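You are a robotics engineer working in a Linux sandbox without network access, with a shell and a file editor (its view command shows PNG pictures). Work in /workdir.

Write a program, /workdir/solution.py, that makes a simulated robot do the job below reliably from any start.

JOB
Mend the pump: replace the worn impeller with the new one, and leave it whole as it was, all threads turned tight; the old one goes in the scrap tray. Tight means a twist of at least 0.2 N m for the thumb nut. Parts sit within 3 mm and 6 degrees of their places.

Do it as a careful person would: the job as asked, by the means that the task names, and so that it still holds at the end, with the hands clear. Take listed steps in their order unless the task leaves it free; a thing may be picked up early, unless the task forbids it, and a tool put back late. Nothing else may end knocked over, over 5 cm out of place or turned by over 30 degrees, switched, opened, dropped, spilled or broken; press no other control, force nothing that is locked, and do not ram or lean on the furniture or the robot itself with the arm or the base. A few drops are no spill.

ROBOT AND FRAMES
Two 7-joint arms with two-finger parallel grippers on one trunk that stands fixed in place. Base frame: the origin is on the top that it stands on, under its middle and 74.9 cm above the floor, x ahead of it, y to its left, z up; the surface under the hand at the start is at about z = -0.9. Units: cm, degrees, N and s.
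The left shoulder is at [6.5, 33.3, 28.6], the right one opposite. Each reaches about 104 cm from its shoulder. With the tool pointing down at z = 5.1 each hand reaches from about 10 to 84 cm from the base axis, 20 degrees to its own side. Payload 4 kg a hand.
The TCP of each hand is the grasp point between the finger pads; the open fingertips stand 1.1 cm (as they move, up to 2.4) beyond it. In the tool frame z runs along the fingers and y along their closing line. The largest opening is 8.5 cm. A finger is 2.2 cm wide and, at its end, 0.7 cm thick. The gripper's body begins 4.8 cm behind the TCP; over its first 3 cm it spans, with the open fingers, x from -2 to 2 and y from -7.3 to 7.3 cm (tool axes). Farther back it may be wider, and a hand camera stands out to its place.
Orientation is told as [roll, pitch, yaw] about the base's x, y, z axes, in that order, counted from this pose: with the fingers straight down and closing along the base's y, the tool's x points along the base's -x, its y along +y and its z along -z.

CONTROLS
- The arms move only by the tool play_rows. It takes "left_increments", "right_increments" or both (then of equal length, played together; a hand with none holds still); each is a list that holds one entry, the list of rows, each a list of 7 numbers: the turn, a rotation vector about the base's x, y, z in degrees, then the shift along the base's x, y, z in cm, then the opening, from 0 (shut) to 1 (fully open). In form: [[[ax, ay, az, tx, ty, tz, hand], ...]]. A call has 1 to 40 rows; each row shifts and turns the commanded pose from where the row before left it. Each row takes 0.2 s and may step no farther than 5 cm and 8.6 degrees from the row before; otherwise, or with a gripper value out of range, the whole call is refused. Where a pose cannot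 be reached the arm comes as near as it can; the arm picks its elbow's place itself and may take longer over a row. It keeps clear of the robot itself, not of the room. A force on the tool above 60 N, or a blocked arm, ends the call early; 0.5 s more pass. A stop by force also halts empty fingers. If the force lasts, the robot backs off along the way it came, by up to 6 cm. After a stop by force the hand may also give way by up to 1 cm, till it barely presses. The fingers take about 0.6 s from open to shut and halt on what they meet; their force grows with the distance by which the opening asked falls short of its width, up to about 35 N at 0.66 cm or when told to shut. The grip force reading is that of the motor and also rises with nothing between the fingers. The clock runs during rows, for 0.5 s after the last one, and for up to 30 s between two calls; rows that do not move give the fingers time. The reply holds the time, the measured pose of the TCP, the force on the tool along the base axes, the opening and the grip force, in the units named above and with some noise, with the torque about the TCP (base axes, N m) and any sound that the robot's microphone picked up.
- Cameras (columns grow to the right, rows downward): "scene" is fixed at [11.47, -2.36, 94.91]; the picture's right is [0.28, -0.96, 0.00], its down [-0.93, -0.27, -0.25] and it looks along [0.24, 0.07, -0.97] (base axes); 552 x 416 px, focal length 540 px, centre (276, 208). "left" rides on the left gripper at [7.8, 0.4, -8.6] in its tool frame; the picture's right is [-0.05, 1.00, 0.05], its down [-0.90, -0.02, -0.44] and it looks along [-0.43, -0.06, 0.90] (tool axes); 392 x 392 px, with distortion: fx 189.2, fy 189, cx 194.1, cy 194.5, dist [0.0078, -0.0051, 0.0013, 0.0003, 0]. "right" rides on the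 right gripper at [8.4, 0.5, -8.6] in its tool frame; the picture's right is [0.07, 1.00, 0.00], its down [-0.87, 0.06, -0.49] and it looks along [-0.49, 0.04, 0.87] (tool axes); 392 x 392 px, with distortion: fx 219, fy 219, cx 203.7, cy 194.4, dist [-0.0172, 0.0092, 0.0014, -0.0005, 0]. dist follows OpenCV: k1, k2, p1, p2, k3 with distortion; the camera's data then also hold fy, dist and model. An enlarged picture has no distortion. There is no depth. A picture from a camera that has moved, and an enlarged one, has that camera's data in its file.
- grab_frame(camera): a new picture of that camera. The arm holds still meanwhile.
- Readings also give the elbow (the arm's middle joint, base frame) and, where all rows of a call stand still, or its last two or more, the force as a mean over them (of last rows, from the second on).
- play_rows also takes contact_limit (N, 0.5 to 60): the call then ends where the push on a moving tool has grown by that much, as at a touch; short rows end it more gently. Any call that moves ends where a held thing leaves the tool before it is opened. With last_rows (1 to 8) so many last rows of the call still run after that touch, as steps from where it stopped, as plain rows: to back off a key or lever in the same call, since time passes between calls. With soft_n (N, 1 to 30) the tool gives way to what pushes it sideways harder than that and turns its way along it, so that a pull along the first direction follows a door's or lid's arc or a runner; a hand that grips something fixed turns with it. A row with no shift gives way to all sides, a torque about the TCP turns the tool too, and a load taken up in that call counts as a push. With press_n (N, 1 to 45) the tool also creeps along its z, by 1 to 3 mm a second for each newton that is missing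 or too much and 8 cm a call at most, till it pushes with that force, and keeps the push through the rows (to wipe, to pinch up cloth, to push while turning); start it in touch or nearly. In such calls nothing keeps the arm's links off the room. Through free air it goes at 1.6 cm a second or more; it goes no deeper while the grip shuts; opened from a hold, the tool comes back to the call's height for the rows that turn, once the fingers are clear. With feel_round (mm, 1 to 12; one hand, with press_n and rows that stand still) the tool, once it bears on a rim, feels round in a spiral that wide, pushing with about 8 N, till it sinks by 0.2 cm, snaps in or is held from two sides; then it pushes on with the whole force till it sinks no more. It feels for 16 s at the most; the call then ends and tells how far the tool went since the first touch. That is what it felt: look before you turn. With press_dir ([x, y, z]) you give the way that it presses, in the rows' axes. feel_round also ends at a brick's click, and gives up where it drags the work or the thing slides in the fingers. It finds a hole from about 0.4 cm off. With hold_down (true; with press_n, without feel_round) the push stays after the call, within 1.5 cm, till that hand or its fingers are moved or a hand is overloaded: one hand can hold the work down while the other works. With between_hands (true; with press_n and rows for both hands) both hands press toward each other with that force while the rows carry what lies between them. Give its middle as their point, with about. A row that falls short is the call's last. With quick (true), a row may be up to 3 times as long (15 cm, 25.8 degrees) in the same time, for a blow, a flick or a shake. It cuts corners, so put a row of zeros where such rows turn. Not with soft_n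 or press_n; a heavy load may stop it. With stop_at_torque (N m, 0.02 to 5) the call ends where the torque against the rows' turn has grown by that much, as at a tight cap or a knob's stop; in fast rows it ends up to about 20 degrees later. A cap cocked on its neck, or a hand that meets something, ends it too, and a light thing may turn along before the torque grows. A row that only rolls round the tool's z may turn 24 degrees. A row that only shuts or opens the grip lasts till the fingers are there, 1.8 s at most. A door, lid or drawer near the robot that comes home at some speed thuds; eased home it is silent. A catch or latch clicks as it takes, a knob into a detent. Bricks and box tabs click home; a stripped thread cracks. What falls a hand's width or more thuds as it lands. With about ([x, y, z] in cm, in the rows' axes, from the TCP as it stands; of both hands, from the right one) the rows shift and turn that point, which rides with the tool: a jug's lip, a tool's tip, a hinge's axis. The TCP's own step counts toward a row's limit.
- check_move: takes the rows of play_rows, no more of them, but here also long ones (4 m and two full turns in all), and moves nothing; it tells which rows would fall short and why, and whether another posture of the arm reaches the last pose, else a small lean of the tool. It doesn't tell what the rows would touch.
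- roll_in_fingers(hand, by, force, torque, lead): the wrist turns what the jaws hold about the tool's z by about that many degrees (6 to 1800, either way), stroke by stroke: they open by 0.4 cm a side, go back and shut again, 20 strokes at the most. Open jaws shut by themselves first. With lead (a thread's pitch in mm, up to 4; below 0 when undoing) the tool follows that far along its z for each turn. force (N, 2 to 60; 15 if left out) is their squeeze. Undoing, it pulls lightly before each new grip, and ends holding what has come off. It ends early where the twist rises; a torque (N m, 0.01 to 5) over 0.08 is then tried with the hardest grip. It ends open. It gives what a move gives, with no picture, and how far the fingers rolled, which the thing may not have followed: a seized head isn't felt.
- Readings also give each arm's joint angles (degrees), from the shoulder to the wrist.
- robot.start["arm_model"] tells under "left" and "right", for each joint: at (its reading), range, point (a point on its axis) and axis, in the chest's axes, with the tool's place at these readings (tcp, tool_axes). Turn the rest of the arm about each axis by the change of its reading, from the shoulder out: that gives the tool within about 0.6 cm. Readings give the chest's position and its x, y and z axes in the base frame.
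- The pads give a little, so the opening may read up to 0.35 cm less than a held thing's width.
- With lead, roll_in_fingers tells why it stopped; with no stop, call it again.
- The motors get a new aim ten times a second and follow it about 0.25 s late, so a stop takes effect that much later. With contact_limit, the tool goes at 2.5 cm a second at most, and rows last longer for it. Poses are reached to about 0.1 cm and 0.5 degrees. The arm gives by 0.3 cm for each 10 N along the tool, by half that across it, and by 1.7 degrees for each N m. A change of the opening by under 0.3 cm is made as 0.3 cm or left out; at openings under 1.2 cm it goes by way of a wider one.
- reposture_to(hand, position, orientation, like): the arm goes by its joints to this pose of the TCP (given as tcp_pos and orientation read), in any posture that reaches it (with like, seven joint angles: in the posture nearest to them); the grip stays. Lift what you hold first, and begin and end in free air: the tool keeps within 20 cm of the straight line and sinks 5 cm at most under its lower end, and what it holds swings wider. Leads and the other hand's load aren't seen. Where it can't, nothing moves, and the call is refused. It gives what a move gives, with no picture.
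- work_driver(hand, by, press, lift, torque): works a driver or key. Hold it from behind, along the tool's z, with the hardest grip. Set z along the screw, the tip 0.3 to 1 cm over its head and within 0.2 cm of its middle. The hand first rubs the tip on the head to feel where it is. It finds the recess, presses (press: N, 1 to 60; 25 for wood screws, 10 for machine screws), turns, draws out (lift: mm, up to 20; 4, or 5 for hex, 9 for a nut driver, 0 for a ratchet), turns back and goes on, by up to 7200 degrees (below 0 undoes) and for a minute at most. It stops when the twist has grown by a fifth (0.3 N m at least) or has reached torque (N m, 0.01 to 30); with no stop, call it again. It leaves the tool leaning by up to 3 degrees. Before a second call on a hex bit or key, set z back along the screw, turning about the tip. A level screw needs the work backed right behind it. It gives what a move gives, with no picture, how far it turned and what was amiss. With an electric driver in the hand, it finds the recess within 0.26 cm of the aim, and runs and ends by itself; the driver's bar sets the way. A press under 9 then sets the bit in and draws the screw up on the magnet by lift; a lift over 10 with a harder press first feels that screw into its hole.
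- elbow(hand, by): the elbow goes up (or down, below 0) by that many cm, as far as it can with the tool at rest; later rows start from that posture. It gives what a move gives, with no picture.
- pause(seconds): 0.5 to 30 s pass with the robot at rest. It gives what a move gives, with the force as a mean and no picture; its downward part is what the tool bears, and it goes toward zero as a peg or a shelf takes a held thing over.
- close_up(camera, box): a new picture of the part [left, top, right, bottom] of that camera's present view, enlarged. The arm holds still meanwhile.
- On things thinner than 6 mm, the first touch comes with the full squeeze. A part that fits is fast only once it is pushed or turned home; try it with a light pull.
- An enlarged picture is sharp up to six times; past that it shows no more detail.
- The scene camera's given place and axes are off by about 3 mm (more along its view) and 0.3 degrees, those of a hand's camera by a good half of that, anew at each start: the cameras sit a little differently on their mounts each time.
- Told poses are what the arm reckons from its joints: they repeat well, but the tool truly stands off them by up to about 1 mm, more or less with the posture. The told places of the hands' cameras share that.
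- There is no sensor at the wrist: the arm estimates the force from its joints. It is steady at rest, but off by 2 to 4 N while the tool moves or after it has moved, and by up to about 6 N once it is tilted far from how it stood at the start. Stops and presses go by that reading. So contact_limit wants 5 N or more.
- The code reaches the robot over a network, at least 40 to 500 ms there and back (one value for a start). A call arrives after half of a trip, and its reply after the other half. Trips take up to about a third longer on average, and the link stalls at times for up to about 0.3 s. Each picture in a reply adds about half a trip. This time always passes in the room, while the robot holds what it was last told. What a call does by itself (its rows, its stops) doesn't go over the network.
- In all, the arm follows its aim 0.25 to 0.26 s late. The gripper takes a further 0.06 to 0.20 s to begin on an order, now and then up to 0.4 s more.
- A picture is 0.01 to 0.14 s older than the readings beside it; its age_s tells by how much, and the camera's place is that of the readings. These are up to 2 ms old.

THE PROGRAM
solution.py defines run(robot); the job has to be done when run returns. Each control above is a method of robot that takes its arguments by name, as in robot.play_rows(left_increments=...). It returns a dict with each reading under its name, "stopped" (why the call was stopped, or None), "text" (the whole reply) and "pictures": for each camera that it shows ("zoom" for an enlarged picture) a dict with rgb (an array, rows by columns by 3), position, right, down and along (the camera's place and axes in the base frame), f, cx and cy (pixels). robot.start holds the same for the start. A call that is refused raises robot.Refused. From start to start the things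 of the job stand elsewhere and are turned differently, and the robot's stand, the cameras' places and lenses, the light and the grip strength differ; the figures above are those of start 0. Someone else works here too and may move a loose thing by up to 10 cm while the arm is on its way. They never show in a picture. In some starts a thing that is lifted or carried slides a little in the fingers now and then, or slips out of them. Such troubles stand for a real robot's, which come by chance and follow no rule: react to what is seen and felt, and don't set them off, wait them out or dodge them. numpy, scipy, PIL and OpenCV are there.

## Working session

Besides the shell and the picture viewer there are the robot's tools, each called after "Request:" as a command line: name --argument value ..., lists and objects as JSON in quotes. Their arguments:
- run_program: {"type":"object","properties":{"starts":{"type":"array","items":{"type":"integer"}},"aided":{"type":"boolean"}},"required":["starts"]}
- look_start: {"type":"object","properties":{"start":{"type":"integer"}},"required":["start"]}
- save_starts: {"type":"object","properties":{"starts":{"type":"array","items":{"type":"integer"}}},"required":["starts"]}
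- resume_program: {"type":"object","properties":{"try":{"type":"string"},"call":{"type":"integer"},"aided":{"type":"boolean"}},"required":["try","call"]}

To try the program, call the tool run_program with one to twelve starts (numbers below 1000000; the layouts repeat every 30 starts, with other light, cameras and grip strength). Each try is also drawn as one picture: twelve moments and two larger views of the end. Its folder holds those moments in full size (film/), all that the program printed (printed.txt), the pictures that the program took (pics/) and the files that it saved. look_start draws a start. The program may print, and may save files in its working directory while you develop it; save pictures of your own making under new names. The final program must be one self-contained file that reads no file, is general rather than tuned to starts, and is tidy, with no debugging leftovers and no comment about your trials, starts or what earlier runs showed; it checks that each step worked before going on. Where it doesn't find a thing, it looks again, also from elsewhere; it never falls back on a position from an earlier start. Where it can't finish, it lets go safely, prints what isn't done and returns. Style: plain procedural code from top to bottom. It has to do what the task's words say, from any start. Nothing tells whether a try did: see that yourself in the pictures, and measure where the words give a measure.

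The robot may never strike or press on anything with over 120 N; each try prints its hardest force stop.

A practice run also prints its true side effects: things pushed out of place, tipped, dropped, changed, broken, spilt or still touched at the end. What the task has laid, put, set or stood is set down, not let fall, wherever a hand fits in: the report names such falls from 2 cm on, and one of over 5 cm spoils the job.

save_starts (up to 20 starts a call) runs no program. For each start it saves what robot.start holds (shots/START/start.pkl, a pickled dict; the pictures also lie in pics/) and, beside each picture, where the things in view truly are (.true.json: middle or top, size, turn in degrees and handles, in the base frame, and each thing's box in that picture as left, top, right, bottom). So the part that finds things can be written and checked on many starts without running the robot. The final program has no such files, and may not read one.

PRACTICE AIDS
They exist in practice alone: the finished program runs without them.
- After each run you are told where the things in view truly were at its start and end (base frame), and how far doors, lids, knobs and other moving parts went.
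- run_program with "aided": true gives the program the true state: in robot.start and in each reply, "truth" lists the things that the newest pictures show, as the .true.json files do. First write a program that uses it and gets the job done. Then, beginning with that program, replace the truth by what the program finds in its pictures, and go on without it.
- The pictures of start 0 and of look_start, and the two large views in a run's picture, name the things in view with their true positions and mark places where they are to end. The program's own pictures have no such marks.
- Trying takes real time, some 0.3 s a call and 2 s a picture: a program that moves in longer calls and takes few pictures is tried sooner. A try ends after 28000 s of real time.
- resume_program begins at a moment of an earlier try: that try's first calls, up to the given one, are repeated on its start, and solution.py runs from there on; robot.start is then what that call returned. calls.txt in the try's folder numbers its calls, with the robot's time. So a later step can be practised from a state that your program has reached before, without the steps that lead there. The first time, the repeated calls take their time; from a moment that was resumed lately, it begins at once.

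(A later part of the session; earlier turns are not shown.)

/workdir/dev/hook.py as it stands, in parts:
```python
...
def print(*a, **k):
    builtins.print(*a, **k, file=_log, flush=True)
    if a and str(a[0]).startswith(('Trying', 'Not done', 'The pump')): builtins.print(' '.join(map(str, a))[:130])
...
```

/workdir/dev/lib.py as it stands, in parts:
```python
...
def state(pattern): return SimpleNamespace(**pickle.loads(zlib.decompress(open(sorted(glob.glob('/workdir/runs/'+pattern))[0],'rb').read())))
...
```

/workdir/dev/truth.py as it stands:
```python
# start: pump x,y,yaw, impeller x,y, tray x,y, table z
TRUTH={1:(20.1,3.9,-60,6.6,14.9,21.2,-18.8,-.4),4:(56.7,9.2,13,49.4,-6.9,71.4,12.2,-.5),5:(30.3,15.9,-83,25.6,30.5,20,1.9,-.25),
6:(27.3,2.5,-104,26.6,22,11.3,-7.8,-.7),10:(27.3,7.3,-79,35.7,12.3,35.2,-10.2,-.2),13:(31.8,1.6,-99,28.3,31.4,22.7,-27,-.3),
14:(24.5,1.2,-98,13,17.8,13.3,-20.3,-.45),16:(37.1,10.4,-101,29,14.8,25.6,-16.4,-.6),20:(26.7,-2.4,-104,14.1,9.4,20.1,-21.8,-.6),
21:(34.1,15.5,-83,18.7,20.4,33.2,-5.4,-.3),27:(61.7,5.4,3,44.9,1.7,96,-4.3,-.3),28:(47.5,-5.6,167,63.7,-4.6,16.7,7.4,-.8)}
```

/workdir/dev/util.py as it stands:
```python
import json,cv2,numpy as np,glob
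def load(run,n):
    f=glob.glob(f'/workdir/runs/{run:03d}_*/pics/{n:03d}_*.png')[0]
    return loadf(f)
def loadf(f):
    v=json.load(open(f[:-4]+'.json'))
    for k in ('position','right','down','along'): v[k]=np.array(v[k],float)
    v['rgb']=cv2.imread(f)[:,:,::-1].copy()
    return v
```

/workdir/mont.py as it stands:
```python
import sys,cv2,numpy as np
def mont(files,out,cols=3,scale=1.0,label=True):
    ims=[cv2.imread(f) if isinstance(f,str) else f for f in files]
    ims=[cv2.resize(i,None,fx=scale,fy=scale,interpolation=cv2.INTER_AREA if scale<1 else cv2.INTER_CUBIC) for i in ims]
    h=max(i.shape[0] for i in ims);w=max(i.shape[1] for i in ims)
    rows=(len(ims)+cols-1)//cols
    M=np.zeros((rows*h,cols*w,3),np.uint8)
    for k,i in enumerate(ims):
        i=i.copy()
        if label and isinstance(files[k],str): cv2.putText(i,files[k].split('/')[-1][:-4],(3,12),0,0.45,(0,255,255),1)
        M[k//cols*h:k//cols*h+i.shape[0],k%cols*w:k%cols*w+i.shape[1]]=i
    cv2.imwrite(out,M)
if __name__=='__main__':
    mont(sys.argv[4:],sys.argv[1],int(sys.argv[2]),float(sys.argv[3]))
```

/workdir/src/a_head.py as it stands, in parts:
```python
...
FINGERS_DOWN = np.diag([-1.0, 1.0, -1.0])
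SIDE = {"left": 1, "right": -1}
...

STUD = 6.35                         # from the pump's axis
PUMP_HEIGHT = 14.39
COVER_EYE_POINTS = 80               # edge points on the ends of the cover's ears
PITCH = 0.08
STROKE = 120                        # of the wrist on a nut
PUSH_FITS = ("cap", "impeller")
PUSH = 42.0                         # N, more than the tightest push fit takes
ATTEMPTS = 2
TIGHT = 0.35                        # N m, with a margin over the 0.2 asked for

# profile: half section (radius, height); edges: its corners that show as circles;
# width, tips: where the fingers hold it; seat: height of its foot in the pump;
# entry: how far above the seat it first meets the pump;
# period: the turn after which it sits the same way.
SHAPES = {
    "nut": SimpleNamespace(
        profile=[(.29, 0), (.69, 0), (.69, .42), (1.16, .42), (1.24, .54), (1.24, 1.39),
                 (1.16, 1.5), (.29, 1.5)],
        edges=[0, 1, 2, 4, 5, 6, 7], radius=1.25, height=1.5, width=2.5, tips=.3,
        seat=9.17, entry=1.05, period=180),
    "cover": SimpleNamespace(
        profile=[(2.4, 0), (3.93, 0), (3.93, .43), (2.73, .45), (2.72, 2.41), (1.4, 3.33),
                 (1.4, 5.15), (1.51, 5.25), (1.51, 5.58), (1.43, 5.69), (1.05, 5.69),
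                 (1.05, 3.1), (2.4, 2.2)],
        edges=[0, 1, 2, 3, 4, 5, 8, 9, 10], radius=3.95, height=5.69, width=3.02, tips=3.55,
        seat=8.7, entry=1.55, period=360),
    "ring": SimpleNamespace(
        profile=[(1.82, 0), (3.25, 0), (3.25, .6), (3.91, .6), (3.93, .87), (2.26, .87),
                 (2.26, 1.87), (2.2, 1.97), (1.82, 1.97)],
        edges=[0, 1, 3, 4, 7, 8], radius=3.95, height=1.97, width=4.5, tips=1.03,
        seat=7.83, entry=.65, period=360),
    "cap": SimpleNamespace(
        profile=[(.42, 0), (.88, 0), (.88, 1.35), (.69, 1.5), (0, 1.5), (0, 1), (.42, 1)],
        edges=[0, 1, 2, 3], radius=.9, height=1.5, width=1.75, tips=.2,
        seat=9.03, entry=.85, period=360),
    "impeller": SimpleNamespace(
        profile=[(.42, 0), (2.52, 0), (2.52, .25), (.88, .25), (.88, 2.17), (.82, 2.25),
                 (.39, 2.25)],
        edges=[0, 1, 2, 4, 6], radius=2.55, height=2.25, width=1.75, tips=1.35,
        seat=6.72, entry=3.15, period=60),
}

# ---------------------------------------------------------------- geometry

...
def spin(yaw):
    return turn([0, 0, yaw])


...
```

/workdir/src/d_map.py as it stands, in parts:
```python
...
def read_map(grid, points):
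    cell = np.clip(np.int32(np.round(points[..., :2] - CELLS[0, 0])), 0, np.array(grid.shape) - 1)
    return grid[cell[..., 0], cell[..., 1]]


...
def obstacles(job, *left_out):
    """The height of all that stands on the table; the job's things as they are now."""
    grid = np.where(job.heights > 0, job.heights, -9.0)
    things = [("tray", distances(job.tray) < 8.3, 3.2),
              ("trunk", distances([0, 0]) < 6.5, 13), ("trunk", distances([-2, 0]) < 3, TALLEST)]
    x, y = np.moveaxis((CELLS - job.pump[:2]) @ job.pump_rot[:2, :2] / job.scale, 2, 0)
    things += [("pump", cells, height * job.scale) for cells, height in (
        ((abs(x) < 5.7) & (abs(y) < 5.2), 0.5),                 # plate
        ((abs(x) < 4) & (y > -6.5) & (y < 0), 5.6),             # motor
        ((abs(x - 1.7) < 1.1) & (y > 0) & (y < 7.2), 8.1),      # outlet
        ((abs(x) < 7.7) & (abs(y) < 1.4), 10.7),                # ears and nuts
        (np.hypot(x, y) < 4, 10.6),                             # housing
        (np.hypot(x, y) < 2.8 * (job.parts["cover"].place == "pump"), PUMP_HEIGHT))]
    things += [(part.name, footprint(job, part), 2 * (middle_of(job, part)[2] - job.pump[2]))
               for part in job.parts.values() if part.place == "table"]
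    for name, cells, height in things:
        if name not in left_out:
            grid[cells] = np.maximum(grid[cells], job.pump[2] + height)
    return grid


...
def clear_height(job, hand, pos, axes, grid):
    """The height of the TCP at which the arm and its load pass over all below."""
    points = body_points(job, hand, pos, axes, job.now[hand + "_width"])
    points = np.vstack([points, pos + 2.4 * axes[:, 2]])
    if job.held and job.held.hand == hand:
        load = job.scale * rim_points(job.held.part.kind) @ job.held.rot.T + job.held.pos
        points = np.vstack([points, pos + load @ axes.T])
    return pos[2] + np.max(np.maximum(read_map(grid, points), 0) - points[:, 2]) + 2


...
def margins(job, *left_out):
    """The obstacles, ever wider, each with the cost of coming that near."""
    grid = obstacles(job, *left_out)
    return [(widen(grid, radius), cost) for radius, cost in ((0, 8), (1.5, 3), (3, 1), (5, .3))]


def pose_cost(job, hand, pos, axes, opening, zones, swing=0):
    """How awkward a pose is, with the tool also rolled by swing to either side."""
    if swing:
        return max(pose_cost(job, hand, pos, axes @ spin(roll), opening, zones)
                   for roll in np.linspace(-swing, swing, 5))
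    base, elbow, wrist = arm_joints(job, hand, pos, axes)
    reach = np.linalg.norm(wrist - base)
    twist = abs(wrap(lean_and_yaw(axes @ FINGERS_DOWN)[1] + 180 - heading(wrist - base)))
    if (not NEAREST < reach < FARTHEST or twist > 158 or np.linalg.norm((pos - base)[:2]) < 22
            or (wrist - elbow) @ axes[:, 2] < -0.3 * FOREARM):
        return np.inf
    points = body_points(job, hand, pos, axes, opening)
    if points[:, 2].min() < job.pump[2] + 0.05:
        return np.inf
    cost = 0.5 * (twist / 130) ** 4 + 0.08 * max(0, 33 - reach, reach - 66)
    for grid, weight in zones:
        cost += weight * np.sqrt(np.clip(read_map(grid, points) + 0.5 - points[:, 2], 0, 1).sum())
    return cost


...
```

View /tmp/m.png

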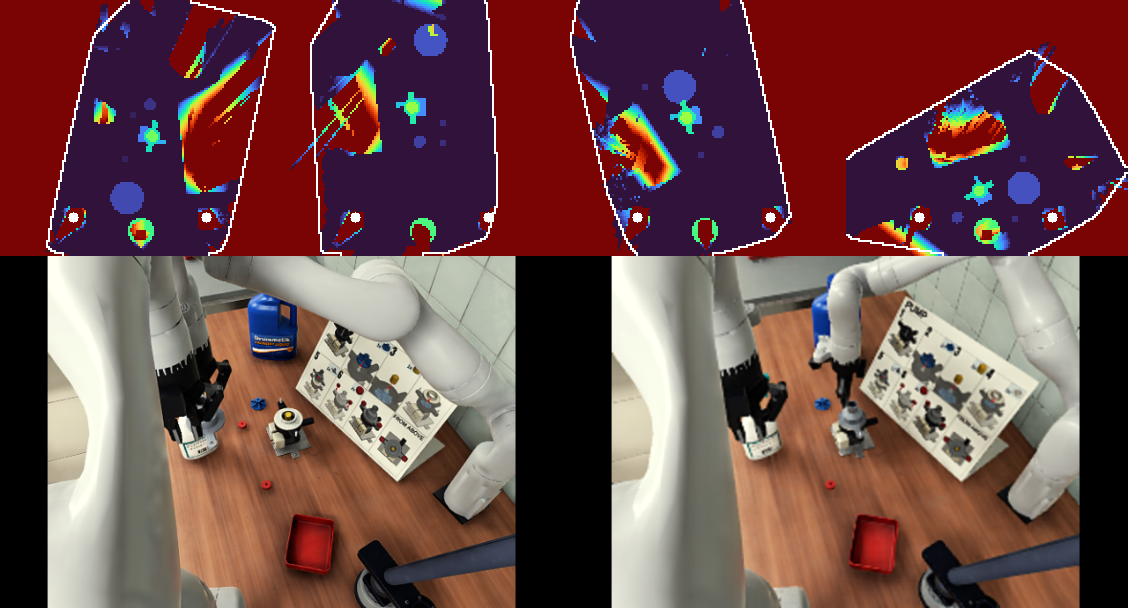

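```bash
cd /workdir && mkdir -p old && cp -r src old/src_020 && python3 - <<'E'
import re
def sub(f,a,b,n=1):
    s=open(f).read(); assert s.count(a)>=1,(f,a); open(f,'w').write(s.replace(a,b,n))
f='src/a_head.py'
s=open(f).read()
i,j=s.index('STUD = 6.35'),s.index('# ---------------------------------------------------------------- geometry')
s=s[:i]+'''STUD = 6.35                         # from the pump's axis
PUMP_HEIGHT = 14.39
TRAY_FLOOR = 0.4
COVER_EYE_POINTS = 80               # edge points on the ends of the cover's ears
PITCH = 0.08
STROKE = 96                         # of the wrist on a nut
PUSH_FITS = ("cap", "impeller")
SMALL = ("nut", "cap")
PUSH = 42.0                         # N, more than the tightest push fit takes
TIGHT = 0.35                        # N m, with a margin over the 0.2 asked for
ATTEMPTS = 3

# profile: half section (radius, height); edges: its corners that show as circles;
# grip: the width that the fingers hold and the height down to which they reach;
# under: the same for fingers that come from its foot; rests: the tilts at which it can lie;
# seat: height of its foot in the pump; entry: how far above the seat it first meets the pump;
# period: the turn after which it sits the same way.
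SHAPES = {
    "nut": SimpleNamespace(
        profile=[(.3, 0), (.69, 0), (.69, .42), (1.16, .42), (1.25, .58), (1.24, 1.39),
                 (1.16, 1.5), (.3, 1.49)],
        edges=[0, 1, 2, 4, 5, 6, 7], radius=1.25, height=1.5, grip=(2.5, .3), under=(2.5, 1.4),
        rests=(0, 90, 180), seat=9.17, entry=1.05, period=180),
    "cover": SimpleNamespace(
        profile=[(2.4, 0), (3.95, 0), (3.95, .42), (2.73, .5), (2.72, 2.41), (1.4, 3.33),
                 (1.4, 5.15), (1.51, 5.25), (1.51, 5.58), (1.43, 5.69), (1.05, 5.69),
                 (1.05, 3.1), (2.4, 2.2)],
        edges=[0, 1, 2, 3, 4, 5, 8, 9, 10], radius=3.95, height=5.69, grip=(3.02, 3.55), under=None,
        rests=(0, 115, 180), seat=8.7, entry=1.55, period=360),
    "ring": SimpleNamespace(
        profile=[(3, 0), (3.25, 0), (3.25, .6), (3.92, .6), (3.93, .85), (2.25, .9),
                 (2.24, 1.9), (2.15, 2), (1.84, 2), (1.84, .62), (3, .6)],
        edges=[0, 1, 3, 4, 5, 7, 8, 9], radius=3.95, height=2, grip=(4.5, 1.03), under=(6.5, .55),
        rests=(0, 180), seat=7.83, entry=.65, period=360),
    "cap": SimpleNamespace(
        profile=[(.42, 0), (.88, 0), (.88, 1.35), (.7, 1.51), (0, 1.51), (0, 1), (.42, 1)],
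        edges=[0, 1, 2, 3], radius=.9, height=1.5, grip=(1.75, .2), under=(1.75, 1.4),
        rests=(0, 90, 180), seat=9.03, entry=.85, period=360),
    "impeller": SimpleNamespace(
        profile=[(.42, 0), (2.52, 0), (2.52, .25), (.88, .25), (.88, 2.17), (.84, 2.27),
                 (.39, 2.26)],
        edges=[0, 1, 2, 4, 6], radius=2.55, height=2.25, grip=(1.75, 1.35), under=(5.04, 1),
        rests=(0, 145, 180), seat=6.72, entry=3.15, period=60),
}


'''+s[j:]
open(f,'w').write(s)

f='src/d_map.py'
sub(f,'np.max(np.maximum(read_map(grid, points), 0) - points[:, 2]) + 2','np.max(np.maximum(read_map(grid, points), 1.5) - points[:, 2]) + 2')
sub(f,'''reach - 66)
''','''reach - 66)
    cost += 0.08 * max(0, -SIDE[hand] * pos[1] - 10)
''')
sub(f,'if part.place == "table"]','if part.place in ("table", "astray")]')
E
python3 - <<'E'
import json,glob
print({(t['name'],t.get('tilt')) for f in glob.glob('/workdir/shots/*/pics/*.true.json') for t in json.load(open(f))['things'] if t['name'] in('impeller','scrap tray')})
E
cd /workdir; python3 - <<'E'
exec(open('dev/lib.py').read())
j=state('020_start36/state_*take_off_cover.bin')
z=margins(j); t=time.time()
for i in range(300): pose_cost(j,'left',np.array([40,10,5.]),spin(150)@FINGERS_DOWN,3,z)
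print((time.time()-t)/300); t=time.time(); margins(j); print(time.time()-t)
print(j.start['arm_model']['left']['range'])
E
```

```text
{('impeller', 0), ('scrap tray', 0)}
0.00021010398864746094
0.0031118392944335938
[[-175.0, 175.0], [-126.0, 126.0], [-175.0, 175.0], [2.0, 145.0], [-175.0, 175.0], [-117.0, 117.0], [-175.0, 175.0]]
```

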